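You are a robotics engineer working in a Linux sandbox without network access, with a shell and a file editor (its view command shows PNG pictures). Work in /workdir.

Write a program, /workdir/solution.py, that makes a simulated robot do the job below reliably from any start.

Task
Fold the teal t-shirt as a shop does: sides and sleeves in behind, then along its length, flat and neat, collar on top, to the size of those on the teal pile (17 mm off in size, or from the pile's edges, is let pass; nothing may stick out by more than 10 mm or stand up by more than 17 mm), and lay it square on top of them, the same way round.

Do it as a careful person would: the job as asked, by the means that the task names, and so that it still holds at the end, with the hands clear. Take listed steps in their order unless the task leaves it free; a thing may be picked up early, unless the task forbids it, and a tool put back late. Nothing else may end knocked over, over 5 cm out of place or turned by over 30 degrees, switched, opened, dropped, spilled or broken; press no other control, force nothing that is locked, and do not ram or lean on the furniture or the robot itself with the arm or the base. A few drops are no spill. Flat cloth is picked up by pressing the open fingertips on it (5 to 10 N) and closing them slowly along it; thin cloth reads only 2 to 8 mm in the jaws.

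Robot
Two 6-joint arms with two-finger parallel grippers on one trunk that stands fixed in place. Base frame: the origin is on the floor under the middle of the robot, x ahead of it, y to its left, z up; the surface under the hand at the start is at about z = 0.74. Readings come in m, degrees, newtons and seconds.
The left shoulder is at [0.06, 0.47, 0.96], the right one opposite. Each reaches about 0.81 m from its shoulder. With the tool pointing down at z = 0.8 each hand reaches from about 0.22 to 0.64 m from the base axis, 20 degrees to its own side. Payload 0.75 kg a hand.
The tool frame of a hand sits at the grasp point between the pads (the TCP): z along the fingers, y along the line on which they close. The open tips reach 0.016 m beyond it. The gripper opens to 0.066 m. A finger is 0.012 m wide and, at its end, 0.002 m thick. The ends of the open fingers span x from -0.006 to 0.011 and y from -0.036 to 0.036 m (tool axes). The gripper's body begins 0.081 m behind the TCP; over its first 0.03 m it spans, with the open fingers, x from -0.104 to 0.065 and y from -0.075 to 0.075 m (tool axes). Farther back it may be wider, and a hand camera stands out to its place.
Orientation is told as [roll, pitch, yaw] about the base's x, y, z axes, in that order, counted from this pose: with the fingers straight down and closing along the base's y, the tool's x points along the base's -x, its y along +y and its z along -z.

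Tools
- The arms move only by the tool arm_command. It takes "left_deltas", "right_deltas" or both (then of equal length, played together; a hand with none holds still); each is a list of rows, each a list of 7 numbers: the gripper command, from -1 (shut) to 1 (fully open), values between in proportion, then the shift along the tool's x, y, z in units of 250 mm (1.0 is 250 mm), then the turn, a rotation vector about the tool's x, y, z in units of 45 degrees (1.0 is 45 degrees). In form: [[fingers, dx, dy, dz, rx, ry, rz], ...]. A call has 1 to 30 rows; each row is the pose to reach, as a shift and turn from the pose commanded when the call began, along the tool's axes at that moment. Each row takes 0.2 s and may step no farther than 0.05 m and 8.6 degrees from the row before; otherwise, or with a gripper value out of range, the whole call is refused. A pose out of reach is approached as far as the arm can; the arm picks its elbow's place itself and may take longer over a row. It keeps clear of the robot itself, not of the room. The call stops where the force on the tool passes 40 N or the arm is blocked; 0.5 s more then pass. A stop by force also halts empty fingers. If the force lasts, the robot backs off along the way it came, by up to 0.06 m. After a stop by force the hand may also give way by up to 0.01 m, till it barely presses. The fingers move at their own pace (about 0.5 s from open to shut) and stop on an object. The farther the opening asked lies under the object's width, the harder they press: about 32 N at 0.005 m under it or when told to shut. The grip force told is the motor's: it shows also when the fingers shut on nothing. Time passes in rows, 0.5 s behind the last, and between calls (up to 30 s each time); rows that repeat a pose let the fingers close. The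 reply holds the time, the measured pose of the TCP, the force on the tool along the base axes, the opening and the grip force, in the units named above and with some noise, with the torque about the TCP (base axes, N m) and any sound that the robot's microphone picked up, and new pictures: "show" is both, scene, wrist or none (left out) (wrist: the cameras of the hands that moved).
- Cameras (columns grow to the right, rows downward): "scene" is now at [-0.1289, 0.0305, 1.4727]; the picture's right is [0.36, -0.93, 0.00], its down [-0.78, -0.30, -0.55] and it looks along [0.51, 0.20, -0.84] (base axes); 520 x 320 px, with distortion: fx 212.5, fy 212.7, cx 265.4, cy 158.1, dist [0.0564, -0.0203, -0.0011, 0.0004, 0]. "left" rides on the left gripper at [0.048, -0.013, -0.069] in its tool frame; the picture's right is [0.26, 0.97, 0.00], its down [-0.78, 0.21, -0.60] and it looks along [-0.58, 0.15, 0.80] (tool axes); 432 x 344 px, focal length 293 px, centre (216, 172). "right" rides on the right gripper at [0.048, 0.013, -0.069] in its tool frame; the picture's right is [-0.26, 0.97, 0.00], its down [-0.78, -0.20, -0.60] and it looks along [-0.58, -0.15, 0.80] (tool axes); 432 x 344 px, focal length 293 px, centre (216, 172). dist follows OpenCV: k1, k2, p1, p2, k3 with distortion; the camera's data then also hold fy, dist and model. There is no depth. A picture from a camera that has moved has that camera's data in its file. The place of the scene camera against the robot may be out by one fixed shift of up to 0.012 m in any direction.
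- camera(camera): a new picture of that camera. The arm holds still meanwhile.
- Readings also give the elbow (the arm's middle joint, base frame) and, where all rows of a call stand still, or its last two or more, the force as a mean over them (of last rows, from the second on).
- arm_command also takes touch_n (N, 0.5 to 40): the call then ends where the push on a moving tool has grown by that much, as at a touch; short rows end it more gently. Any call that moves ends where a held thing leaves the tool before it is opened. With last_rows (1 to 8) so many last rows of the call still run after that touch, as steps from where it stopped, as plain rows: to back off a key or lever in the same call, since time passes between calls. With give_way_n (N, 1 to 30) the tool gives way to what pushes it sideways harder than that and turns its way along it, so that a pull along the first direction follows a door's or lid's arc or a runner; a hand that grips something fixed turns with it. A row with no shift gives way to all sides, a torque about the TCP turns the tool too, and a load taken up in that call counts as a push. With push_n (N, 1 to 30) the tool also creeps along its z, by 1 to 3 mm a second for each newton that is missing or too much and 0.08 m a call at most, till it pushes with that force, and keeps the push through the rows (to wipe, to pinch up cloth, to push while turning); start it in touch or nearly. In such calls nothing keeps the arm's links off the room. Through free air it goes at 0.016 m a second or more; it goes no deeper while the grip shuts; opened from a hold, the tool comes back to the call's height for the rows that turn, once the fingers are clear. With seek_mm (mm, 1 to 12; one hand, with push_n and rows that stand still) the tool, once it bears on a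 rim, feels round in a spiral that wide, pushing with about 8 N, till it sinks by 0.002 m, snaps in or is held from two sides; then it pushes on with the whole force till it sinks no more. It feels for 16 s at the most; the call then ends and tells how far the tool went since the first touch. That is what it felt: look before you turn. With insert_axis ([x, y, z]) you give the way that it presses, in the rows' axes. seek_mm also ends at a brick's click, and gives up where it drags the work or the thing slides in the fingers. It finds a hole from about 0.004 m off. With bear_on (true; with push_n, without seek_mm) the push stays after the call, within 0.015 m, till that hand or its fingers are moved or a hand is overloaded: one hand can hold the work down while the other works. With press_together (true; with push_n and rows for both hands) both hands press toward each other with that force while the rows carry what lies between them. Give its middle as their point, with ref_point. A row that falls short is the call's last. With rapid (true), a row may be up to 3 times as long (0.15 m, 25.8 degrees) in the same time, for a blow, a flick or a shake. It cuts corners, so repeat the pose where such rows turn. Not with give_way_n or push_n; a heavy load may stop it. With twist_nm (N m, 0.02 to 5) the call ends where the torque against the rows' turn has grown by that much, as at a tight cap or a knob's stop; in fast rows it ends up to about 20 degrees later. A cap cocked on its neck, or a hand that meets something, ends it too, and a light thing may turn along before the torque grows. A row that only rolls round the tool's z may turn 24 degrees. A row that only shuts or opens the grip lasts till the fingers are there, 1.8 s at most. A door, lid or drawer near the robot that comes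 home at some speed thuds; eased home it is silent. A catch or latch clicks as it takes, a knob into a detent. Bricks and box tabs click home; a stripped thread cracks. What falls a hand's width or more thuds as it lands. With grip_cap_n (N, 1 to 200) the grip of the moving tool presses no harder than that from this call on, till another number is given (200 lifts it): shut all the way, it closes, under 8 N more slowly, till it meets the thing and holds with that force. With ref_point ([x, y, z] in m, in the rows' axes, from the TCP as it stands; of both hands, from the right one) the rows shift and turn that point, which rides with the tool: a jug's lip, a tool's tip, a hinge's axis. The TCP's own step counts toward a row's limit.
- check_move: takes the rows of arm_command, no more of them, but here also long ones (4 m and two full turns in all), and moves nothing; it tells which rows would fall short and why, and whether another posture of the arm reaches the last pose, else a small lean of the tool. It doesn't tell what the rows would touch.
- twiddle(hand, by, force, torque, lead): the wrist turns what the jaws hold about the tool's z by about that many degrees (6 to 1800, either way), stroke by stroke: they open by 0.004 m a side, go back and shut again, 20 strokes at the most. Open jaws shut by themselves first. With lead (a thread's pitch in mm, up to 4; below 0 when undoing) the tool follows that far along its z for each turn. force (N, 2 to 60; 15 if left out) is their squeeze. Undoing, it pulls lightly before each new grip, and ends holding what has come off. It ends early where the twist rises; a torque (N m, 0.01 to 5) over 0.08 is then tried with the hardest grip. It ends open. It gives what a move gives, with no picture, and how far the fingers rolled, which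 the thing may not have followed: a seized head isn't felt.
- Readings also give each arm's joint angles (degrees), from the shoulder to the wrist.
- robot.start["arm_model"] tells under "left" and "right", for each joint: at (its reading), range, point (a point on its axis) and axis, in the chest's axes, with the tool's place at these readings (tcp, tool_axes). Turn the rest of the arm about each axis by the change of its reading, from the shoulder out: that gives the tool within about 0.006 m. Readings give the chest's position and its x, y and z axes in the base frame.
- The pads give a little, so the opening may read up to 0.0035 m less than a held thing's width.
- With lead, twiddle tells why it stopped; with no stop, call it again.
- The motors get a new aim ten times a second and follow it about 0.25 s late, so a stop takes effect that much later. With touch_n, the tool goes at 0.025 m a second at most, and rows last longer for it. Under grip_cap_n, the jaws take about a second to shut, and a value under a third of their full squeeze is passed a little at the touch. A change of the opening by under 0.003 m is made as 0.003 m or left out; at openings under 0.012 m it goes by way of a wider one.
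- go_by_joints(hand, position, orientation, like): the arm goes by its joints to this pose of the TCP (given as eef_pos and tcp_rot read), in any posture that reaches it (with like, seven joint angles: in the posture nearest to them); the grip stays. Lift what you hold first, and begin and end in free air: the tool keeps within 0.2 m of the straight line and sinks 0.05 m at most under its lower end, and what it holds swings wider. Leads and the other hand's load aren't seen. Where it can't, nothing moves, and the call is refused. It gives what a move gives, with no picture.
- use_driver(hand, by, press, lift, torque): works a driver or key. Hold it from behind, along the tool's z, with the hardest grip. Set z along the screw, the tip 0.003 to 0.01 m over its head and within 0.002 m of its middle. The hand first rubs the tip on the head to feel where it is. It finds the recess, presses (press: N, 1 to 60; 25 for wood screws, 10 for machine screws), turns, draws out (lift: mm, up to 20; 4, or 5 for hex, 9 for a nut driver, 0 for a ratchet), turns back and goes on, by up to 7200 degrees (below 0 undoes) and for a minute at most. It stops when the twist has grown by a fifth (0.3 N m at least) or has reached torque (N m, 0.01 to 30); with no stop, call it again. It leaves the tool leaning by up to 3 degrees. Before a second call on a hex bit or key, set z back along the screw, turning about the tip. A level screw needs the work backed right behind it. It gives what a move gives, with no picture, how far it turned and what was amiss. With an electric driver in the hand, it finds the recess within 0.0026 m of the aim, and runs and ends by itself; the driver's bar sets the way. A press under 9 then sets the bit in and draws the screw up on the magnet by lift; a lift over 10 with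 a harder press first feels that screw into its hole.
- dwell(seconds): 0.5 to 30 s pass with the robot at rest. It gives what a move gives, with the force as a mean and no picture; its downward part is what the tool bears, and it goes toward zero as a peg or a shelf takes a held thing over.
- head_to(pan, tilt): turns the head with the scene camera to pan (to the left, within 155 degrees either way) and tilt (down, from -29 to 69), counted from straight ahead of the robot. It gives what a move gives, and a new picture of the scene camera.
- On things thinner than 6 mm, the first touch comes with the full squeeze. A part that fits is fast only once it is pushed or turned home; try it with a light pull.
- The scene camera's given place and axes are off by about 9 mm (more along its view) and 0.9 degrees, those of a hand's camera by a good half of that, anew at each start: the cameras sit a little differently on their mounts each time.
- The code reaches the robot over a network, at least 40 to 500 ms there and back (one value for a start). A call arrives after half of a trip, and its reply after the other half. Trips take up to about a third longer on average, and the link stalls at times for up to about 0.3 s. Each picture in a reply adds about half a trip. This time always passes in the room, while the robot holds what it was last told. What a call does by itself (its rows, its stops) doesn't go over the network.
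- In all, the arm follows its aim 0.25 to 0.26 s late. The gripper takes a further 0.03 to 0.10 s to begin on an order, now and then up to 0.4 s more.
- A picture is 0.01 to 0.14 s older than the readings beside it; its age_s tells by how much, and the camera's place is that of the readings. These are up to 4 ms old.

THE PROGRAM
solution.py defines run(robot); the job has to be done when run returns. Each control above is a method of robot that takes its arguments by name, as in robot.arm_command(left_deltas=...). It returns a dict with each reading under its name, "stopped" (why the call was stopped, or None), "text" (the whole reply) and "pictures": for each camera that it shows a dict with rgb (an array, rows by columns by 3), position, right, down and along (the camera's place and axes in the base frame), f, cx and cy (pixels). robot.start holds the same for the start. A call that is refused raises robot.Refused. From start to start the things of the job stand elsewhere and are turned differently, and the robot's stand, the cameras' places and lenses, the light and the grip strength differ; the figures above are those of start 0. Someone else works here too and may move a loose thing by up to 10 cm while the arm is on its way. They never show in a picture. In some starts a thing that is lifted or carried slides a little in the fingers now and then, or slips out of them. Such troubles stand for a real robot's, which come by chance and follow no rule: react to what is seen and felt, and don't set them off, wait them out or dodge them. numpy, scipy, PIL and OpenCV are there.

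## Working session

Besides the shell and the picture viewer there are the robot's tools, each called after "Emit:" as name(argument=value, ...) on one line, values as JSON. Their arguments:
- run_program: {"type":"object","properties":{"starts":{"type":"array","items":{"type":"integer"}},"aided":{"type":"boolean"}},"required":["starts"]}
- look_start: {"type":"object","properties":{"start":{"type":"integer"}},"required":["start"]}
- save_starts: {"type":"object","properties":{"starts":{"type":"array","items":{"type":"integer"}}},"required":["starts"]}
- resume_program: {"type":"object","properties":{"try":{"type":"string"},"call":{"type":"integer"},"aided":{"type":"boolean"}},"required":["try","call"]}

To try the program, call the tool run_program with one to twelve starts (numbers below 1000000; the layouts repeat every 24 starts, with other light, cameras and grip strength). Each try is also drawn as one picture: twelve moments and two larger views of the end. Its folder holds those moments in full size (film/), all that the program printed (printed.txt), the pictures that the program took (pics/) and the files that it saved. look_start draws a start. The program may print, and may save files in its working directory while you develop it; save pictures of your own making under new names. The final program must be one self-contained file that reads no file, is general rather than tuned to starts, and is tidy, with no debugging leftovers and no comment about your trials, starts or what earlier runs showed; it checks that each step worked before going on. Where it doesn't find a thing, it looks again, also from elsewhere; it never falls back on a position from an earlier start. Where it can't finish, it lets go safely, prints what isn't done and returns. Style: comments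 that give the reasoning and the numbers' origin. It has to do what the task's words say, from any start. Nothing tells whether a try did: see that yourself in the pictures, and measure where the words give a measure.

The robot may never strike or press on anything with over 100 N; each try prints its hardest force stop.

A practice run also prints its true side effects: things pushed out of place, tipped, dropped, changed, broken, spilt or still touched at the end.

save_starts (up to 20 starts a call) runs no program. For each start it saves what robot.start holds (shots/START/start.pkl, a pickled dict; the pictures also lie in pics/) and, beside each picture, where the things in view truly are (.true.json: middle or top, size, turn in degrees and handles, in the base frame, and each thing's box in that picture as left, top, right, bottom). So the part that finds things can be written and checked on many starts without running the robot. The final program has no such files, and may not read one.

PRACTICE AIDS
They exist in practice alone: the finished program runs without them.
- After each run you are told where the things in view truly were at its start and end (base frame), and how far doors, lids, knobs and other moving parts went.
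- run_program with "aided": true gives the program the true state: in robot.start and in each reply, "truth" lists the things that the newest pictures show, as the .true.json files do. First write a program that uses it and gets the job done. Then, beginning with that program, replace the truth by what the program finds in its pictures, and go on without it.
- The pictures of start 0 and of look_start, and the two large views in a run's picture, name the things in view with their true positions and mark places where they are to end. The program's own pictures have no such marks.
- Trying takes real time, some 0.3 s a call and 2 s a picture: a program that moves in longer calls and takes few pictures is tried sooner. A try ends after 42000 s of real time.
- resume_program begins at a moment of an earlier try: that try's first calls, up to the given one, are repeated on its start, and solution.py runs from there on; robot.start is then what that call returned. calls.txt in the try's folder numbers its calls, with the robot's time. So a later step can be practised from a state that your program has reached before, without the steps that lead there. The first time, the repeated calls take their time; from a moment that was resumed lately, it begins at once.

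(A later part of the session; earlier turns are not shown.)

```bash
cd /workdir && cat src/b_vision.py
```

```text
# ---------------------------------------------------------------- pictures

class View:
    """A picture with its camera, corrected by a turn and a shift in the camera's own axes."""

    def __init__(self, picture, correction=np.zeros(6)):
        self.picture = picture
        self.rgb = np.asarray(picture['rgb'], np.float32)
        axes = np.column_stack([picture['right'], picture['down'], picture['along']])
        self.eye = np.array(picture['position']) + axes @ correction[3:]
        self.axes = axes @ Rotation.from_rotvec(correction[:3]).as_matrix()

    def pixels(self, points):
        p = self.picture
        local = (points - self.eye) @ self.axes
        depth = np.maximum(local[..., 2], 1e-3)
        x, y = np.clip(local[..., 0] / depth, -2, 2), np.clip(local[..., 1] / depth, -2, 2)
        k1, k2, p1, p2, k3 = p.get('dist', (0, 0, 0, 0, 0))
        r2 = x * x + y * y
        radial = np.maximum(1 + r2 * (k1 + r2 * (k2 + r2 * k3)), 0.8)
        u = x * radial + 2 * p1 * x * y + p2 * (r2 + 2 * x * x)
        v = y * radial + 2 * p2 * x * y + p1 * (r2 + 2 * y * y)
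        return np.stack([u * p['f'] + p['cx'], v * p.get('fy', p['f']) + p['cy']], -1)

    def colours(self, grid, height):
        """The picture laid out on a grid of (x, y) places at this height; black where it ends."""
        points = np.concatenate([grid, np.full(grid.shape[:2] + (1,), TABLE + height)], -1)
        at = self.pixels(points).astype(np.float32)
        return cv2.remap(self.rgb, at[..., 0], at[..., 1], cv2.INTER_LINEAR)

    def patches(self, grid, height, without=None):
        """The outlines of the teal patches on a grid, as (x, y) points, largest first.

        What the solid with the corners `without` covers in the picture is left out.
        """
        cell = grid[1, 0, 0] - grid[0, 0, 0]
        teal = tealness(self.colours(grid, height))
        if without is not None:
            rays = without - self.eye
            cover = self.eye[:2] + rays[:, :2] * ((TABLE + height - self.eye[2]) / rays[:, 2:])
            cv2.fillConvexPoly(teal, cv2.convexHull(cells_of(cover, grid)), -1.0)
        sure = cv2.morphologyEx((teal > 0.07).astype(np.uint8), cv2.MORPH_OPEN, np.ones((3, 3)))
        # The edge lies half way from wood to cloth; the grey robot does too, so only next to sure cloth.
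        mask = (cv2.dilate(sure, np.ones((5, 5))) > 0) & (teal > -0.03)
        contours, _ = cv2.findContours(mask.astype(np.uint8), cv2.RETR_EXTERNAL, cv2.CHAIN_APPROX_NONE)
        contours = sorted(contours, key=cv2.contourArea, reverse=True)
        return [grid[c[:, 0, 1], c[:, 0, 0]] for c in contours if cv2.contourArea(c) * cell ** 2 > 1e-4]


def grid_round(centre, reach, cell):
    """Places (x, y) in rows and columns, out to reach on each side of centre."""
    xs, ys = (np.arange(c - r, c + r, cell) for c, r in zip(centre, np.broadcast_to(reach, 2)))
    return np.stack(np.meshgrid(xs, ys, indexing='ij'), -1)


def cells_of(places, grid):
    """The column and the row of each place on a grid, as OpenCV takes them."""
    cells = np.round((places - grid[0, 0]) / (grid[1, 0, 0] - grid[0, 0, 0]))
    return np.ascontiguousarray(cells[:, ::-1], np.int32)


def tealness(rgb):
    """About +0.2 on the cloth, -0.25 on wood and 0 on the robot, in light and in shadow."""
    return (np.minimum(rgb[..., 1], rgb[..., 2]) - rgb[..., 0]) / (rgb.sum(-1) + 10)


def area(outline):
    return cv2.contourArea(cv2.convexHull(outline.astype(np.float32)))


def dent(outline, stretch):
    """How deep a stretch of an outline lies inside its convex hull."""
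    hull = cv2.convexHull(outline.astype(np.float32))
    return max((cv2.pointPolygonTest(hull, tuple(point), True) for point in stretch), default=0.0)


def farthest(points, way, band=0.002):
    """The middle of the points that lie farthest along a direction."""
    if not len(points):
        raise Trouble('a part of the shirt is not in view')
    along = points @ way
    return points[along >= along.max() - band].mean(0)


def edge(outline, outward, middle, reach):
    """A point on the outline's straight edge and its normal, from the stretch within reach of middle."""
    along = left_of(outward)
    places = (outline - middle) @ along
    rim = [farthest(outline[near], outward, 0.001) for near in
           (np.abs(places - place) < 0.003 for place in np.arange(-reach, reach, 0.005)) if near.any()]
    if len(rim) < 8:
        raise Trouble('an edge of the shirt is not in view')
    x, y = ((np.array(rim) - middle) @ np.column_stack([along, outward])).T
    slope, offset = siegelslopes(y, x)          # by medians first, so a hand before the edge does no harm
    close = np.abs(y - offset - slope * x) <= max(0.005, np.median(np.abs(y - offset - slope * x)))
    slope, offset = np.polyfit(x[close], y[close], 1)
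    return middle + offset * outward, unit(outward - slope * along)


def printed_area(view, outline, height):
    """How much of what lies well within an outline is not teal (m2)."""
    grid = grid_round((outline.min(0) + outline.max(0)) / 2, np.ptp(outline, axis=0) / 2 + 0.01, 0.002)
    inside = cv2.fillPoly(np.zeros(grid.shape[:2], np.uint8), [cells_of(outline, grid)], 1)
    well_inside = cv2.erode(inside, np.ones((15, 15))) > 0
    return np.sum(well_inside & (tealness(view.colours(grid, height)) < 0.04)) * 0.002 ** 2


def white_hills(view, outline, height):
    """The places (4 mm2 each) of each print of white hills, 55 cm2 in size, that lies within an outline."""
    grid = grid_round((outline.min(0) + outline.max(0)) / 2, np.ptp(outline, axis=0) / 2 + 0.05, 0.002)
    inside = cv2.fillConvexPoly(np.zeros(grid.shape[:2], np.uint8), cv2.convexHull(cells_of(outline, grid)), 1)
    rgb = view.colours(grid, height)
    # In blue light the white is twice as bright as the cloth, the wood and the print's yellow.
    cloth, white = np.percentile(rgb[inside > 0, 2], (50, 97))
    _, labels = cv2.connectedComponents((rgb[..., 2] > (cloth + white) / 2).astype(np.uint8))
    sizes = np.bincount(labels[inside > 0])
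    found = [grid[(labels == label) & (tealness(rgb) < 0.09)] for label in np.flatnonzero(sizes > 600) if label]
    return [hills for hills in found if 800 < len(hills) < 2000]


def visible_tip(pose):
    """The last 5 mm of the fingers are too thin for the scene camera; their middle lies at tool x = 2.5 mm."""
    return pose.tip + pose.axes @ np.array([0.0025, 0.0, -0.005])


def fingertip_pixel(view, empty, pose):
    """Where the shut fingers end in a scene picture, or None; empty is that picture without the hands."""
    expected, behind = view.pixels(np.array([visible_tip(pose), pose.tip - 0.03 * pose.axes[:, 2]]))
    pointing = unit(expected - behind)
    offsets = np.stack(np.meshgrid(*[np.arange(-16, 16, 0.2)] * 2), -1)
    at = (expected + offsets).astype(np.float32)
    now, before = (cv2.remap(v.rgb, at[..., 0], at[..., 1], cv2.INTER_LINEAR) for v in (view, empty))
    if np.mean(tealness(before) < -0.05) < 0.9:
        return None
    ratio = now[..., 0] / (before[..., 0] + 1)
    # Half way from the wood's brightness to the black fingers'.
    dark = ratio < (np.percentile(ratio, 75) + np.percentile(ratio, 3)) / 2
    count, labels, stats, _ = cv2.connectedComponentsWithStats(dark.astype(np.uint8))
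    if count < 2 or np.percentile(ratio, 3) > 0.55:
        return None
    end = farthest(offsets[labels == 1 + np.argmax(stats[1:, cv2.CC_STAT_AREA])], pointing, 0.8)
    return expected + end if np.abs(end).max() < 13 else None


def scene_correction(picture, tips, pixels):
    """The camera's turn and shift that bring the fingertips to their pixels.

    The residuals are weighed by what is stated of them: the arms read to about a pixel, and the
    camera is off by about 0.9 degrees and, with its fixed shift, by about 12 mm.
    """
    spread = np.array([math.radians(0.7)] * 3 + [0.009] * 3)

    def residuals(scaled):
        return np.append(View(picture, scaled * spread).pixels(tips) - pixels, scaled)
    return least_squares(residuals, np.zeros(6), loss='soft_l1', f_scale=2.0).x * spread


def wrist_correction(pictures, pose):
    """The hand camera's shift across its view that puts the shut fingertips at their peak in its pictures."""
    # The fingers ride with the camera, so they alone are dark in every picture.
    bright = cv2.GaussianBlur(np.max([np.asarray(p['rgb'], np.float32).max(-1) for p in pictures], 0), (0, 0), 1.0)
    view = View(pictures[-1])
    peak = pose.tip + 0.0085 * pose.axes[:, 0]      # the corner of the fingers' end that faces the camera
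    expected = view.pixels(peak)
    u, v = np.round(expected).astype(int)
    window = bright[v - 60:v + 70, u - 70:u + 70].astype(np.uint8)
    dark = cv2.threshold(window, 0, 1, cv2.THRESH_BINARY_INV | cv2.THRESH_OTSU)[1]
    _, labels, stats, _ = cv2.connectedComponentsWithStats(dark)
    rows, columns = np.nonzero(labels == 1 + np.argmax(stats[1:, cv2.CC_STAT_AREA]))
    found = farthest(np.column_stack([columns + u - 70, rows + v - 60]), np.array([0, -1]), 2)
    depth = (peak - view.eye) @ view.axes[:, 2]
    return np.array([0, 0, 0, *((expected - found) * depth / view.picture['f']), 0])
```

```bash
cd /workdir && sed -n 1,330p src/c_job.py
```

```text
# ---------------------------------------------------------------- places and sizes

# The goods' sizes: a shirt of the pile, the pile of three, and the loose shirt when it lies flat.
PILE_WIDTH, PILE_LENGTH, PILE_HEIGHT = 0.189, 0.229, 0.062
HALF_BODY, SHIRT_LENGTH = 0.1625, 0.44
# The folds, each at the cuffs and at the hem. They are round, and relax by some 20 mm in all when the
# shirt is turned over. The strip tapers, so that its hem half will lie hidden under its collar half.
NEAR_FOLD = 0.09, 0.082         # from the shirt's middle
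STRIP = 0.157, 0.14             # from the near fold to the far one
HEM_SHORT = 0.016               # the hem ends this far short of the collar's tips
# Where the hands let go, from the pile's near end (along, across, turn): the crease reaches 46 mm
# behind the fingertips, and the shirt, which is thicker at one side, settles a little to the right.
LAY = 0.046, 0.003, -2
NEAREST = 0.222                 # low, upright fingers meet the robot's body at x = 0.21
CLEAR = 0.045                   # twice what the fingertips may lie from where they are read and seen
HEAD = -15, 47                  # pan and tilt that take in all that the arms reach
TABLE_GRID = grid_round((0.56, -0.2), (0.36, 0.65), 0.002)
# The right hand's camera in its tool frame, from the robot's description.
RIGHT_CAMERA = np.array([0.048, 0.013, -0.069])
RIGHT_CAMERA_AXES = np.array([[-0.26, 0.97, 0.0], [-0.78, -0.2, -0.6], [-0.58, -0.15, 0.8]])

# A corner to pinch: where the scene camera sees it, the direction in which it is the outermost bit,
# the way from it to the middle of the grip, the direction of the outer finger, how the hand stands,
# its opening, the height of the outline, the most that the jaws may read, and the corner's shape.
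Corner = namedtuple('Corner', 'place outward inset outer yaw pitch roll opening height thickest shape',
                    defaults=[0.0, 0.0, 0.04, 0.004, 0.02, 'pointed'])


class Frame(namedtuple('Frame', 'origin along')):
    """A level frame; `across` points to the left of `along`."""

    @property
    def across(self):
        return left_of(self.along)

    def at(self, along, across):
        return self.origin + along * self.along + across * self.across

    def of(self, points):
        return (np.asarray(points)[..., :2] - self.origin) @ np.column_stack([self.along, self.across])

    def turn_to(self, other):
        return wrap(heading(other.along) - heading(self.along))

    def way_to(self, other):
        """What `moved` takes to arrive at the other frame."""
        return (*self.of(other.origin), self.turn_to(other))

    def near(self, other, distance, degrees):
        return np.linalg.norm(self.origin - other.origin) < distance and abs(self.turn_to(other)) < degrees

    def moved(self, along, across=0.0, turn=0.0):
        return Frame(self.at(along, across), direction(heading(self.along) + turn))

    def toward(self, other, share):
        return Frame(self.origin + (other.origin - self.origin) * share,
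                     direction(heading(self.along) + self.turn_to(other) * share))

    def rim(self, outline, side, places):
        """How far the outline reaches to the left (side 1) or right (side -1) at these places along the frame."""
        along, across = self.of(outline).T
        return np.array([np.max(side * across[np.abs(along - place) < 0.005], initial=0.0) for place in places])


# Where the shirt is drawn to for its folds: from the collar, toward the hem.
CROSSWISE = Frame(np.array([0.388, 0.36]), direction(-92))
# Side by side where both hands reach them: the folded shirt before it is turned over, and the pile.
STAGE = Frame(np.array([0.36, 0.1]), direction(-15))
BENCH = Frame(np.array([0.375, -0.19]), direction(0))


# ---------------------------------------------------------------- the pile

def print_frame(hills, roughly=None):
    """The frame of a folded shirt, toward its collar, by its print; that direction may be roughly known.

    On the pile's shirts the hills lie 50 mm behind the middle and 4 mm to its left. They taper toward
    the collar, and their long axis is 1.9 degrees off the shirt's width.
    """
    middle = hills.mean(0)
    up = np.linalg.svd(hills - middle, full_matrices=False)[2][1]
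    sense = np.sum(((hills - middle) @ up) ** 3) if roughly is None else up @ roughly
    return Frame(middle, direction(heading(np.sign(sense) * up) + 1.9)).moved(0.05, -0.004)


def folded_shirts(view, grid, height, roughly=None):
    """The frame and the outline of each shirt in view that lies folded with its print on top."""
    # The print may cut an outline into pieces.
    pieces = [piece for piece in view.patches(grid, height) if area(piece) > 0.002]
    outlines = [np.concatenate([other for other in pieces if np.linalg.norm(other.mean(0) - piece.mean(0)) < 0.17])
                for piece in pieces]
    return [(print_frame(hills, roughly), outline) for outline in outlines if area(outline) > 0.015
            for hills in white_hills(view, outline, height)]


def pile_corners(pile, margin=0.0):
    return np.array([pile.at(end * (PILE_LENGTH / 2 + margin), side * (PILE_WIDTH / 2 + margin))
                     for end in (-1, 1) for side in (-1, 1)])


class Stroke(namedtuple('Stroke', 'pile side length bend')):
    """A push of the pile with the right hand's two open fingertips.

    It goes toward side (degrees from the pile's collar) and turns the pile by bend (degrees a metre).
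    """

    def frame(self, gone):
        """The pile's middle and the direction of the push, when the stroke has gone this far."""
        turn = self.bend * gone
        return self.pile.moved(0, 0, self.side + turn / 2).moved(gone, 0, turn / 2)

    def end(self):
        return self.frame(self.length).moved(0, 0, -self.side)

    def pusher(self, gone, clear=0.0):
        """To bend the pile's way, the push has to pass its middle by the curvature times its half depth squared.

        The fingers widen upward; pitched, only their tips touch. From behind the wrist has less room for that.
        """
        frame = self.frame(gone)
        depth, pitch = (PILE_WIDTH / 2, 26) if self.side else (PILE_LENGTH / 2, 18)
        place = frame.at(-depth - clear, -depth ** 2 * math.radians(self.bend))
        return Pose(over(place, 0.011), pitched(heading(frame.along), pitch))

    def possible(self, margin):
        """Within reach, over the table (its near edge lies at x < 0.225) and clear of the robot.

        The wrist meets the robot's body at x = 0.21; that body ends at y = -0.7.
        """
        for gone, clear in (0, CLEAR), (0, 0), (self.length, 0):
            tip, axes, _ = self.pusher(gone, clear)
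            span, _, bend, turn = posture('right', tip, axes)
            if min(0.625 + clear - span, tip[0] - 0.245, max(tip[0] - WRIST * axes[0, 2] - 0.21, -0.7 - tip[1]),
                   0.002 * (126 - bend), 0.002 * (172 - abs(turn))) < margin:
                return False
        return True


def way_home(pile, home, most=4, margin=0.0, bound=np.inf):
    """The best of the ways of up to so many strokes that bring the pile home: its cost and its strokes.

    The cost is the miss in metres, with 30 degrees as 4 cm, and 7 mm or more for each stroke; ways
    that cost more than bound are of no interest. The pile stays on the fingers round a bend of 400
    degrees a metre. It ends some 15 mm from where a stroke should take it, so later ones need that room.
    """
    distance = np.linalg.norm(pile.origin - home.origin)
    best = math.hypot(distance, pile.turn_to(home) * 0.04 / 30), []
    if not most or max(0.007 * math.ceil(distance / 0.24), distance - 0.24 * most) > min(bound, best[0]):
        return best
    for side in -90, 0, 90:
        ahead = pile.moved(0, 0, side).of(home.origin)[0]
        lengths = {min(distance, longest) for longest in (0.24, 0.14, 0.07)[:most] if ahead > 0.02}
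        if not margin and abs(ahead) < 0.07:
            lengths |= {0.05, 0.1}      # to turn the pile, the first stroke may also take it beyond home
        for length in sorted(lengths, reverse=True):
            for turn in 0, -13, 13, -26, 26, -39, 39:
                stroke = Stroke(pile, side, length, turn / length)
                price = 0.007 + 0.004 * (stroke.bend / 400) ** 2
                if abs(stroke.bend) < 400 and stroke.possible(margin):
                    cost, rest = way_home(stroke.end(), home, most - 1, 0.015, min(bound, best[0]) - price)
                    if cost + price < best[0]:
                        best = cost + price, [stroke, *rest]
    return best


# ---------------------------------------------------------------- the job

class Job:
    def __init__(self, robot):
        self.robot = robot
        self.arms = Arms(robot)
        self.correction = {camera: np.zeros(6) for camera in ('scene', *HANDS)}
        self.pile = self.home = None
        self.laid = None        # once the shirt lies on the pile: the way from the frame of its print to the pile's
        self.way = []           # the stations through which the cloth was carried since it was pinched

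    # ---- looking

    def view(self, camera):
        return View(self.arms.reading['pictures'][camera], self.correction[camera])

    def look_down(self, frame, height):
        """The right hand's view from straight above; from 0.4 m, a folded shirt fits between the open fingers."""
        aimed = np.column_stack([np.append(frame.along, 0), np.append(-frame.across, 0), -UP])
        axes = aimed @ Rotation.from_matrix(RIGHT_CAMERA_AXES).as_matrix()
        station = {'right': Pose(over(frame.origin, height + 0.4) - axes @ (RIGHT_CAMERA - TIP * UP), axes, OPEN)}
        self.arms.move(station, station)
        self.arms.move(self.against_trail(station), show='wrist')
        return self.view('right')

    def stand_back(self, *before, hands=HANDS):
        """Takes the hands up and aside, where they hide neither the shirt nor the pile."""
        aside = {h: Pose(np.array([0.3, 0.45 * SIDE[h], 1.12]), pitched(-20 * SIDE[h], 25), OPEN) for h in hands}
        if self.arms.move(*before, aside, show='scene'):
            return
        for hand in hands:
            self.arms.free(hand, aside[hand])
        self.arms.move(aside, show='scene')

    def turn_head(self, pan=0, tilt=0):
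        self.arms.reading = self.robot.head_to(pan=HEAD[0] + pan, tilt=HEAD[1] + tilt)
        return self.view('scene')

    def seek(self, what, find):
        """What find makes of the newest scene picture; failing that, of new ones from here and from other sides."""
        found = find(self.view('scene'))
        for pan, tilt in (0, 0), (-25, 0), (25, 5), (-45, -10), (0, 15):
            if found is not None:
                break
            found = find(self.turn_head(pan, tilt))
            self.turn_head()
        if found is None:
            raise Trouble(what + ' is not in view')
        return found

    def shirt(self, height=0.005):
        """The outline of the loose shirt: the largest teal patch beside the pile."""
        pile = np.array([over(corner, z) for corner in pile_corners(self.pile, 0.02) for z in (0, PILE_HEIGHT)])
        return self.seek('the shirt', lambda view: next(
            (patch for patch in view.patches(TABLE_GRID, height, pile) if area(patch) > 0.008), None))

    def calibrate(self):
        """Finds how the cameras sit, by showing them the shut fingertips at places all over the table."""
        self.stand_back()
        empty = self.turn_head()
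        tips, pixels, close_ups = [], [], {hand: [] for hand in HANDS}
        for places in (((0.27, 0.22), (0.27, -0.15)), ((0.42, 0.2), (0.45, -0.2)), ((0.58, 0.15), (0.6, -0.2)),
                       ((0.55, 0.03), (0.66, -0.42)), ((0.27, 0.05), (0.6, -0.6))):
            station = {h: reaching(h, over(place, 0.12), pitched(-70 * SIDE[h], 30), gap=0.0)
                       for h, place in zip(HANDS, places)}
            self.arms.move(station, station, show='both')
            for hand in HANDS:
                close_ups[hand].append(self.arms.reading['pictures'][hand])
                pixel = fingertip_pixel(self.view('scene'), empty, self.arms.pose(hand))
                if pixel is not None:
                    tips.append(visible_tip(self.arms.pose(hand)))
                    pixels.append(pixel)
        if tips:
            self.correction['scene'] = scene_correction(empty.picture, np.array(tips), np.array(pixels))
        for hand in HANDS:
            self.correction[hand] = wrist_correction(close_ups[hand], self.arms.pose(hand))
        self.stand_back()

    def folded(self, height, near=None):
        """The frame of the folded shirt nearest to a frame, or else of the one that is best centred on its print."""
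        def find(view):
            found = folded_shirts(view, TABLE_GRID, height, near and near.along)
            misses = [np.linalg.norm(frame.origin - (near.origin if near else outline.mean(0)))
                      for frame, outline in found]
            return found[np.argmin(misses)][0] if found and min(misses) < (0.3 if near else 0.05) else None
        return self.seek('a folded shirt with its print on top', find)

    def find_pile(self, near=None):
        """The print lies 3 mm under the pile's highest point, and 26 mm over it on the freshly folded shirt."""
        if self.laid is None:
            self.pile = self.folded(PILE_HEIGHT - 0.003, near)
        else:
            self.pile = self.folded(PILE_HEIGHT + 0.026, near).moved(*self.laid)

    def track_pile(self):
        """Looks for the pile anew; where someone else has put it meanwhile is its new place."""
        before = self.pile
        self.find_pile(before)
        if not self.pile.near(before, 0.015, 8):
            self.home = Frame(self.home.origin + self.pile.origin - before.origin,
                              direction(heading(self.home.along) + before.turn_to(self.pile)))

    def corner_close_up(self, hand, corner):
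        """The corner as the hand's own camera sees it, or None."""
        window = 0.05 if corner.shape == 'rounded' else 0.035
        patches = self.view(hand).patches(grid_round(corner.place, 0.07, 0.001), corner.height)
        if corner.shape == 'rounded':
            # The pile may stand close by: only the patch that the corner belongs to counts.
            inside = tuple(corner.place - 0.03 * corner.outward)
            patches = sorted(patches, key=lambda p: cv2.pointPolygonTest(p.astype(np.float32), inside, True))[-1:]
        near = [p[np.linalg.norm(p - corner.place, axis=1) < window] for p in patches]
        if not any(len(p) for p in near):
            return None
        near = np.concatenate(near)
        if corner.shape == 'rounded':
            sides = [direction(heading(corner.outward) + turn) for turn in (-45, 45)]
            found = sum((near @ side).max() * side for side in sides)
        else:
            # A rolled-up cuff ends bluntly: take the middle of that end.
            found = farthest(near, corner.outward, 0.008 if corner.shape == 'rolled' else 0.002)
        return found if np.linalg.norm(found - corner.place) < window - 0.004 else None

    def body_frame(self, outline):
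        """The frame of the crosswise shirt, by its far side seam, with the origin at the collar; and its length."""
        hem = farthest(outline, direction(-45))
        point, normal = edge(outline, AHEAD, hem + [0, 0.11], 0.09)
        frame = Frame(point - HALF_BODY * normal, -left_of(normal))
        ends = frame.of(outline)[:, 0]
        return frame.moved(ends.min()), np.ptp(ends)

    def near_fold_frame(self):
        """The crosswise shirt's outline, and a frame in the middle of its near fold that points to the hem."""
        outline = self.shirt()
        point, normal = edge(outline, -AHEAD, (outline.min(0) + outline.max(0)) / 2, 0.18)
        return outline, Frame(point, left_of(normal))

    def rectangle(self, along, reach, height=0.006):
        """The folded shirt's frame, length and width; along is roughly its long direction."""
        outline = self.shirt(height)
        (left, left_normal), (right, right_normal) = (edge(outline, side * left_of(along), outline.mean(0), reach)
                                                      for side in (1, -1))
        frame = Frame((left + right) / 2, -left_of(unit(left_normal - right_normal)))
        ends = frame.of(outline)[:, 0]
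        return frame.moved((ends.min() + ends.max()) / 2), np.ptp(ends), (left - right) @ frame.across

    def half_folded(self):
        """Whether the shirt lies flat on its face, with a straight fold near the robot and the far sleeve out."""
        outline = self.shirt()
        frame, length = self.body_frame(outline)
        cuff = frame.of(farthest(outline, unit(frame.across - 0.35 * frame.along)))
        fold = frame.rim(outline, -1, np.arange(0.02, 0.41, 0.02))
        neckline = outline[np.linalg.norm(outline - frame.origin, axis=1) < 0.045]
        # On the flat shirt the cuff lies 0.11 m from the collar's tips and 0.245 m from the middle,
        # and the neckline dips by 11 mm; a collar that is folded over shows no dip.
        return (abs(length - SHIRT_LENGTH) < 0.02 and np.linalg.norm(cuff - (0.11, 0.245)) < 0.045
                and dent(outline, neckline) > 0.0045
                and 0.03 < fold.min() and fold.max() < 0.115 and fold[-8:].mean() > NEAR_FOLD[1] - 0.028
                and printed_area(self.view('scene'), outline, 0.005) < 0.001)

    def strip(self):
        """The frame of the shirt with both sides folded in, from the collar toward the hem."""
        frame, length, _ = self.rectangle(direction(-90), 0.17)
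        if abs(length - SHIRT_LENGTH) > 0.04 or np.ptp(frame.of(self.shirt())[:, 1]) > STRIP[0] + 0.06:
            raise Trouble('the sides do not lie folded in')
```

```bash
cd /workdir && sed -n 330,620p src/c_job.py
```

```text
            raise Trouble('the sides do not lie folded in')
        return frame.moved(-length / 2)

    def strip_astray(self):
        """The left arm meets the robot's body when it reaches for the hem at less than x = 0.28."""
        return farthest(self.shirt(), direction(-135))[0] < 0.3 or not self.strip().near(CROSSWISE, 0.06, 8)

    def packet(self, along):
        """The frame (toward the crease) and the length of the folded shirt while it lies face down."""
        frame, length, width = self.rectangle(along, 0.08, 0.015)
        if abs(length - PILE_LENGTH) > 0.045 or abs(width - PILE_WIDTH) > 0.045:
            raise Trouble('the shirt does not lie folded')
        return frame, length

    def from_above(self, height):
        """The frame and the outline of the pile's top shirt, as the right hand sees them from straight above."""
        for aside in 0, 0.02, -0.02:
            view = self.look_down(self.pile.moved(0, aside, -90), PILE_HEIGHT)
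            self.stand_back(hands=('right',))
            grid = grid_round(self.pile.origin, 0.18, 0.001)
            for frame, outline in folded_shirts(view, grid, height, self.pile.along):
                if frame.near(self.pile, 0.08, 20):
                    return frame, outline
        raise Trouble('the pile has no neat shirt on top')

    # ---- handling

    def pinch(self, corners, hover=0.035, via=()):
        """Pinches corners off the table, {hand: Corner}, and tells where they lay; a hand that misses aims anew."""
        arms = self.arms
        corners, places = dict(corners), {}
        self.way = []

        def grip_axes(hand, place):
            """The wrist leans outward, so that the outer finger bears on the table; each try leans anew."""
            corner = corners[hand]
            roll = corner.roll + (0, 4, -3, 7)[tried]
            return pressing(hand, over(place, 0.002), corner.yaw, corner.pitch, corner.outer, roll)

        def above(height):
            return {h: Pose(over(c.place + c.inset, height), grip_axes(h, c.place + c.inset), OPEN)
                    for h, c in corners.items()}
        for tried in range(4):
            if not arms.move(*(() if tried else via), above(hover + 0.04), above(hover + 0.007), show='wrist'):
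                raise Trouble('a corner cannot be reached')
            for hand, corner in corners.items():
                places[hand] = self.corner_close_up(hand, corner)
                if places[hand] is None:
                    raise Trouble('a corner is not where it was seen')
                corners[hand] = corner._replace(place=places[hand])
            # The soft joints trail their aim by millimetres: take that out on the way down, twice.
            for height in 0.024, 0.011:
                station = {}
                for hand, corner in corners.items():
                    aim = over(corner.place + corner.inset, height) - self.trail(hand)
                    axes = grip_axes(hand, aim[:2])
                    # Pressing goes on along the fingers, by about 8 mm.
                    station[hand] = Pose(aim - np.append(0.008 * axes[:2, 2], 0), axes, corner.opening)
                if not arms.move(station):
                    raise Trouble('a corner cannot be reached')
            # Press with 6 to 8 N, then close along the table; a hair's shift in each row keeps it to its 0.2 s.
            closing = [{h: Pose(p.tip + 0.0006 * (i % 2 == 0) * p.axes[:, 0], p.axes, share * p.gap)
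                        for h, p in station.items()} for i, share in enumerate((0.6, 0.2, 0, 0, 0))]
            if not arms.move(*[station] * 5, *closing, push_n=min(6 + tried, 8), show='both'):
                # Cloth that buckles between the fingers may be taken for a slip, which ends the call.
                arms.move(*[{h: arms.aim[h] for h in corners}] * 3, push_n=6, show='both')
            for hand, corner in list(corners.items()):
                if not arms.holds(hand) or arms.gap(hand) < 0.0008:
                    corners[hand] = corner._replace(inset=corner.inset - 0.005 * corner.outer)
                elif arms.gap(hand) > corner.thickest and tried < 2:
                    corners[hand] = corner._replace(inset=corner.inset + 0.004 * corner.outer)
                else:
                    del corners[hand]
            if not corners:
                return places
            # Opening wide on the table would drag the cloth along.
            arms.move(*({h: Pose(arms.aim[h].tip + rise * UP, arms.aim[h].axes, 0.013) for h in corners}
                        for rise in (0.01, 0.04)))
        raise Trouble('the cloth does not come into the fingers')

    def carry(self, *stations, **options):
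        """Moves with cloth in the hands and checks that it is still there."""
        self.way += [{h: self.arms.aim[h] for h in stations[0]}, *stations]
        done = self.arms.move(*stations, **options)
        if not all(self.arms.holds(hand) for hand in stations[0]):
            raise Trouble('the cloth slipped out of the fingers')
        if not done:
            raise Trouble('a move was cut short')

    def trail(self, hand):
        """How far the soft joints now trail their aim; a tenth is left, so as not to overshoot."""
        return 0.9 * (self.arms.tip(hand) - self.arms.aim[hand].tip)

    def against_trail(self, station):
        return {h: reaching(h, p.tip - self.trail(h), p.axes, gap=p.gap) for h, p in station.items()}

    def let_go(self, **sweeps):
        """Opens a little, brushes each hand's pinched end flat by its sweep, and stands back."""
        self.way = []
        held = dict(self.arms.aim)

        def off(share, rise, gap=None, aside=0.0):
            shifts = {h: np.append(sweeps.get(h, np.zeros(2)) * share + [0, aside * SIDE[h]], rise) for h in held}
            return {h: reaching(h, p.tip + shifts[h], p.axes, gap=gap) for h, p in held.items()}
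        self.stand_back(off(0, 0.001, 0.012), off(0.5, 0.002, 0.025), off(1, 0.004), off(1, 0.07),
                        off(1, 0.14, aside=0.06))

    def glide(self, stations, push, step):
        """Presses the fingertips down where they stand, and slides them through the stations."""
        return self.arms.move(*[stations[0]] * 8, *stations, stations[-1], step=step, push_n=push, show='both')

    def press(self, stations, push, step):
        """Glides through the stations; the hands come and go 5 cm over the pile with the shirt on it."""
        high = max(0.09, TABLE + 0.15 - min(pose.tip[2] for pose in stations[0].values()))
        if self.arms.move(raised(stations[0], high), stations[0]):
            self.glide(stations, push, step)
        last = {hand: self.arms.aim[hand] for hand in stations[0]}
        self.stand_back(raised(last, 0.03), raised(last, high), hands=tuple(last))

    def slide(self, start, goal, height, push, hands=HANDS, skew=0, part=0.012):
        """Presses shut fingers on a thing and slides it from one frame to another.

        Two hands stand side by side, askew by this angle. They lean apart to clear each other, so
        pressing brings their tips together; parting them by as much keeps cloth taut.
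        """
        pair = len(hands) - 1
        stations = []
        for share in np.linspace(0, 1, 6):
            frame, half = start.toward(goal, share).moved(0, 0, skew), 0.065 + part * min(1, 2.5 * share)
            stations.append({h: reaching(h, over(frame.at(0, pair * SIDE[h] * half), height),
                                         pitched(heading(frame.along)), 18 * pair, 0.0) for h in hands})
        self.press(stations, push, 0.03)

    def drag_pile(self, goal):
        """Pressed on with 10 N, the pile's loose shirts slide as one."""
        self.slide(self.pile, goal, PILE_HEIGHT + 0.012, 10, ('right',))
        self.find_pile(goal)

    def push_pile(self, stroke):
        """The fingertips come down well clear of the pile, push it, and leave by the way they came."""
        poses = [stroke.pusher(0, CLEAR), stroke.pusher(0, CLEAR / 2),
                 *map(stroke.pusher, np.linspace(0, stroke.length, 2 + int(stroke.length / 0.04)))]
        way = [{'right': reaching('right', pose.tip, pose.axes, gap=OPEN)} for pose in poses]
        done = self.arms.move(raised(way[0], 0.14), way[0])
        if stroke.side:
            done = done and self.glide(way, 3, 0.015)
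        else:
            # Gliding away from the robot, the fingertips would dig into the table, so here they skim it.
            done = done and all(self.arms.move(self.against_trail(station), step=0.015) for station in way[1:])
        way_out = way[-2::-1] if done else [{'right': self.arms.aim['right']}]
        self.stand_back(*(raised(station, 0.015) for station in way_out), raised(way_out[-1], 0.14), hands=('right',))
        self.find_pile(stroke.end())

    def put_down(self):
        """After a mishap: takes what is still held back the way it came, and lets go."""
        if self.way and any(self.arms.holds(hand) for hand in HANDS):
            reached = np.argmin([sum(np.linalg.norm(p.tip - self.arms.tip(h)) for h, p in station.items())
                                 for station in self.way])
            self.arms.move(*({h: reaching(h, p.tip + 0.02 * UP, p.axes) for h, p in station.items()}
                             for station in self.way[reached::-1]), step=0.035)
        self.let_go()

    def attempt(self, step, tries=3):
        """Does a step; after a mishap it puts the cloth down and begins the step again with a new look."""
        for left in reversed(range(tries)):
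            try:
                self.track_pile()
                return step()
            except Trouble:
                self.put_down()
                if not left:
                    raise

    # ---- from the heap to the first fold

    def survey(self):
        """Finds the pile, and slides it aside where it stands in the way of the hem, which will reach y = -0.22."""
        self.calibrate()
        self.find_pile()
        self.home = self.pile
        overlap = pile_corners(self.pile)[:, 1].max() + 0.22
        if overlap > 0:
            self.drag_pile(Frame(self.pile.origin - [0, overlap + 0.015], self.pile.along))

    def spread(self):
        """Lifts the heap by its outermost bits, the sleeves, shakes it out and draws it onto the table."""
        heap = self.shirt(0.01)
        corners = {}
        # The right hand bites less deep, since a corner of the hem lies 40 mm inside that sleeve's end.
        for hand, way, inset, opening in ('left', 140, 0.018, 0.055), ('right', -100, 0.014, 0.046):
            place = farthest(heap, direction(way))
            inward = unit(heap.mean(0) - place)
            corners[hand] = Corner(place, direction(way), inset * inward, -inward, bearing(hand, place),
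                                   pitch=14, opening=opening)
        self.pinch(corners, hover=0.06)

        def apart(half, height, pitch=50, yaw=50, middle=(0.458, 0.0), turn=0):
            return {h: reaching(h, over(middle + SIDE[h] * half * direction(90 + turn), height),
                                pitched(turn - SIDE[h] * yaw, pitch)) for h in HANDS}
        # Held by its cuffs, the shirt is taut at 0.216 m to each side.
        off = {h: Pose(self.arms.tip(h) + [0, 0.01 * SIDE[h], 0.09], self.arms.aim[h].axes) for h in HANDS}
        self.carry(off, apart(0.18, 0.42), apart(0.216, 0.42))
        if self.arms.tip('left')[1] - self.arms.tip('right')[1] < 2 * 0.216 - 0.02:
            raise Trouble('the hands hold more than the sleeves')
        shakes = [apart(0.206, 0.5), apart(0.186, 0.36)] * 2
        self.carry(*shakes, apart(0.206, 0.42), apart(0.216, 0.42), step=0.149, turn=25, rapid=True)
        # Aslant, so that the right cuff ends within reach of the left hand and the hem within that of the right one.
        self.carry(apart(0.214, 0.33, 58, 35, (0.66, 0.0), -15), apart(0.218, 0.055, 20, 50, (0.432, 0.06), -15),
                   apart(0.219, 0.017, 15, 50, (0.359, 0.079), -15))
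        self.let_go()

    def pinch_open_side(self):
        """Takes the right cuff and hem corner of the shirt that lies spread, hem away from the robot."""
        outline = self.shirt()
        hem, other_end = farthest(outline, direction(-52)), farthest(outline, direction(28))
        if abs(np.linalg.norm(other_end - hem) - 2 * HALF_BODY) > 0.03:
            raise Trouble('the shirt did not come open')
        leftward = unit(other_end - hem)
        ahead = -left_of(leftward)
        # The sleeve points away from a place by the armpit.
        outward = unit(farthest(outline, -leftward) - (hem - 0.22 * ahead + 0.05 * leftward))
        cuff = farthest(outline, outward)
        self.pinch({'left': Corner(cuff, outward, -0.003 * outward, outward, bearing('left', cuff), pitch=14, roll=7,
                                   opening=0.034, height=0.008, thickest=0.0045, shape='rolled'),
                    'right': Corner(hem, unit(ahead - leftward), 0.007 * leftward - 0.014 * ahead, -leftward, 20)},
                   via=[{'left': reaching('left', over((0.30, 0.0), 0.16), pitched(-60), 15),
                         'right': reaching('right', over((0.52, -0.2), 0.16), pitched(25), 15)}])
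        self.carry({h: Pose(self.arms.tip(h) + 0.055 * UP, self.arms.aim[h].axes) for h in HANDS},
                   {'left': reaching('left', over((0.31, 0.03), 0.24), pitched(-66), 25),
                    'right': reaching('right', over((0.56, -0.14), 0.18), pitched(0), 25)}, step=0.045)

    def pinch_far_side(self):
        """Takes the far cuff and hem corner of the shirt that lies crosswise, collar to the left."""
        outline, frame = self.near_fold_frame()
        along, across, yaw = frame.along, frame.across, heading(frame.along)
        to_cuff, to_hem = unit(across - 0.35 * along), unit(across + along)
        cuff, hem = farthest(outline, to_cuff), farthest(outline[frame.of(outline)[:, 0] > 0.1], to_hem)
        self.pinch({'left': Corner(cuff, to_cuff, -0.008 * to_cuff, to_cuff, yaw + 20, roll=3, opening=0.034,
                                   thickest=0.0045),
                    'right': Corner(hem, to_hem, -0.007 * across - 0.014 * along, across, yaw, roll=2)})

    def lay_crosswise(self):
        """Hangs the shirt by one side's cuff and hem corner and draws it across the table, toward the robot."""
        def hanging(x, y, height, lean, hem_lower, hem_ahead=0.0, span=0.285):
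            half = math.sqrt(span ** 2 - hem_lower ** 2) / 2
            return {'left': reaching('left', over((x, y + half), height), pitched(-75), lean),
                    'right': reaching('right', over((x + hem_ahead, y - half), height - hem_lower), pitched(-60), lean)}
        # The cuff lies 83 mm farther out than the hem, so it hangs straight with the hem that much lower.
        self.carry(hanging(0.46, 0.01, 0.4, 25, 0.083, 0.03), hanging(0.5, 0.01, 0.52, 45, 0.083), step=0.045)
        # Tilted toward the collar, it lets shoulders that still lie over the back fall open. The lower
        # cuff hangs 0.49 m below the hand, and must not touch the table until it is farthest out.
        self.carry(hanging(0.5, 0.01, 0.51, 45, 0.04), hanging(0.695, 0.02, 0.505, 70, 0.04),
                   hanging(0.7, 0.02, 0.46, 70, 0.04), step=0.042)
        self.carry(hanging(0.507, 0.015, 0.32, 25, 0.045, 0.025, 0.3), hanging(0.28, 0.01, 0.19, 0, 0.072, 0.025, 0.32),
                   step=0.04, show='scene')

    def fold_near_side(self):
        """Lays the side that still hangs from the hands over onto the shirt's back."""
        middle = (self.arms.tip('left') + self.arms.tip('right'))[:2] / 2
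        point, normal = edge(self.shirt(), AHEAD, middle + [0.22, -0.06], 0.08)
        frame = Frame(point - HALF_BODY * normal, -left_of(normal))
        frame = frame.moved(frame.of(middle)[0])
        # The grips lie 20 mm inside the cloth's edges, and 0.315 m apart along the shirt.
        (fold, hem_fold), cuff, hem = NEAR_FOLD, 0.225, 0.142
        slant = (fold - hem_fold) / 0.22

        def sides(at_cuff, at_hem, lean=0):
            """Each hand's place is given across the shirt and over the table."""
            hem_at = np.maximum(frame.at(0.1575 - slant * (at_hem[0] + hem), at_hem[0]), (NEAREST, -np.inf))
            return {'left': reaching('left', over(frame.at(-0.1575, at_cuff[0]), at_cuff[1]), pitched(-90)),
                    'right': reaching('right', over(hem_at, at_hem[1]), leaned(pitched(-80), frame.across, lean))}
        # The hem is first drawn out nearly flat: any slack in it would fold twice.
        self.carry(sides((-fold - 0.03, cuff - fold - 0.003), (-hem + 0.015, 0.04)),
                   sides((-fold - 0.015, cuff - fold), (-hem_fold - 0.005, hem - hem_fold + 0.012)),
                   sides((-fold + 0.04, 0.8 * (cuff - fold)), (-hem_fold + 0.025, hem - hem_fold), 7),
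                   sides((cuff - 2 * fold, 0.016), (hem - 2 * hem_fold, 0.016), 16), step=0.03, show='both')
        self.let_go(left=0.012 * frame.across, right=0.018 * frame.across)

    def smooth(self, frame, length, goal=CROSSWISE):
        """Presses on both ends of the shirt, pulls its pleats out and brings it to where the hands reach all over."""
        # A pull off the middle would bend the shirt. At the collar, the bare back lies between the
        # neckline, 20 mm from the tips, and the folded sleeve, 55 mm from them.
        def pressed(frame, length):
            return {'left': Pose(over(frame.at(0.036, 0.01), 0.014), pitched(-50), 0.0),
                    'right': Pose(over(frame.at(length - 0.06, 0.012), 0.014), pitched(50), 0.0)}
        # The soft arms take up 25 mm of the pull.
        self.press([pressed(frame, length), pressed(goal, SHIRT_LENGTH + 0.025)], 6, 0.015)

    def fold_first_side(self):
        """Gets from the heap to a shirt that lies crosswise on its face with its near side folded in.
```

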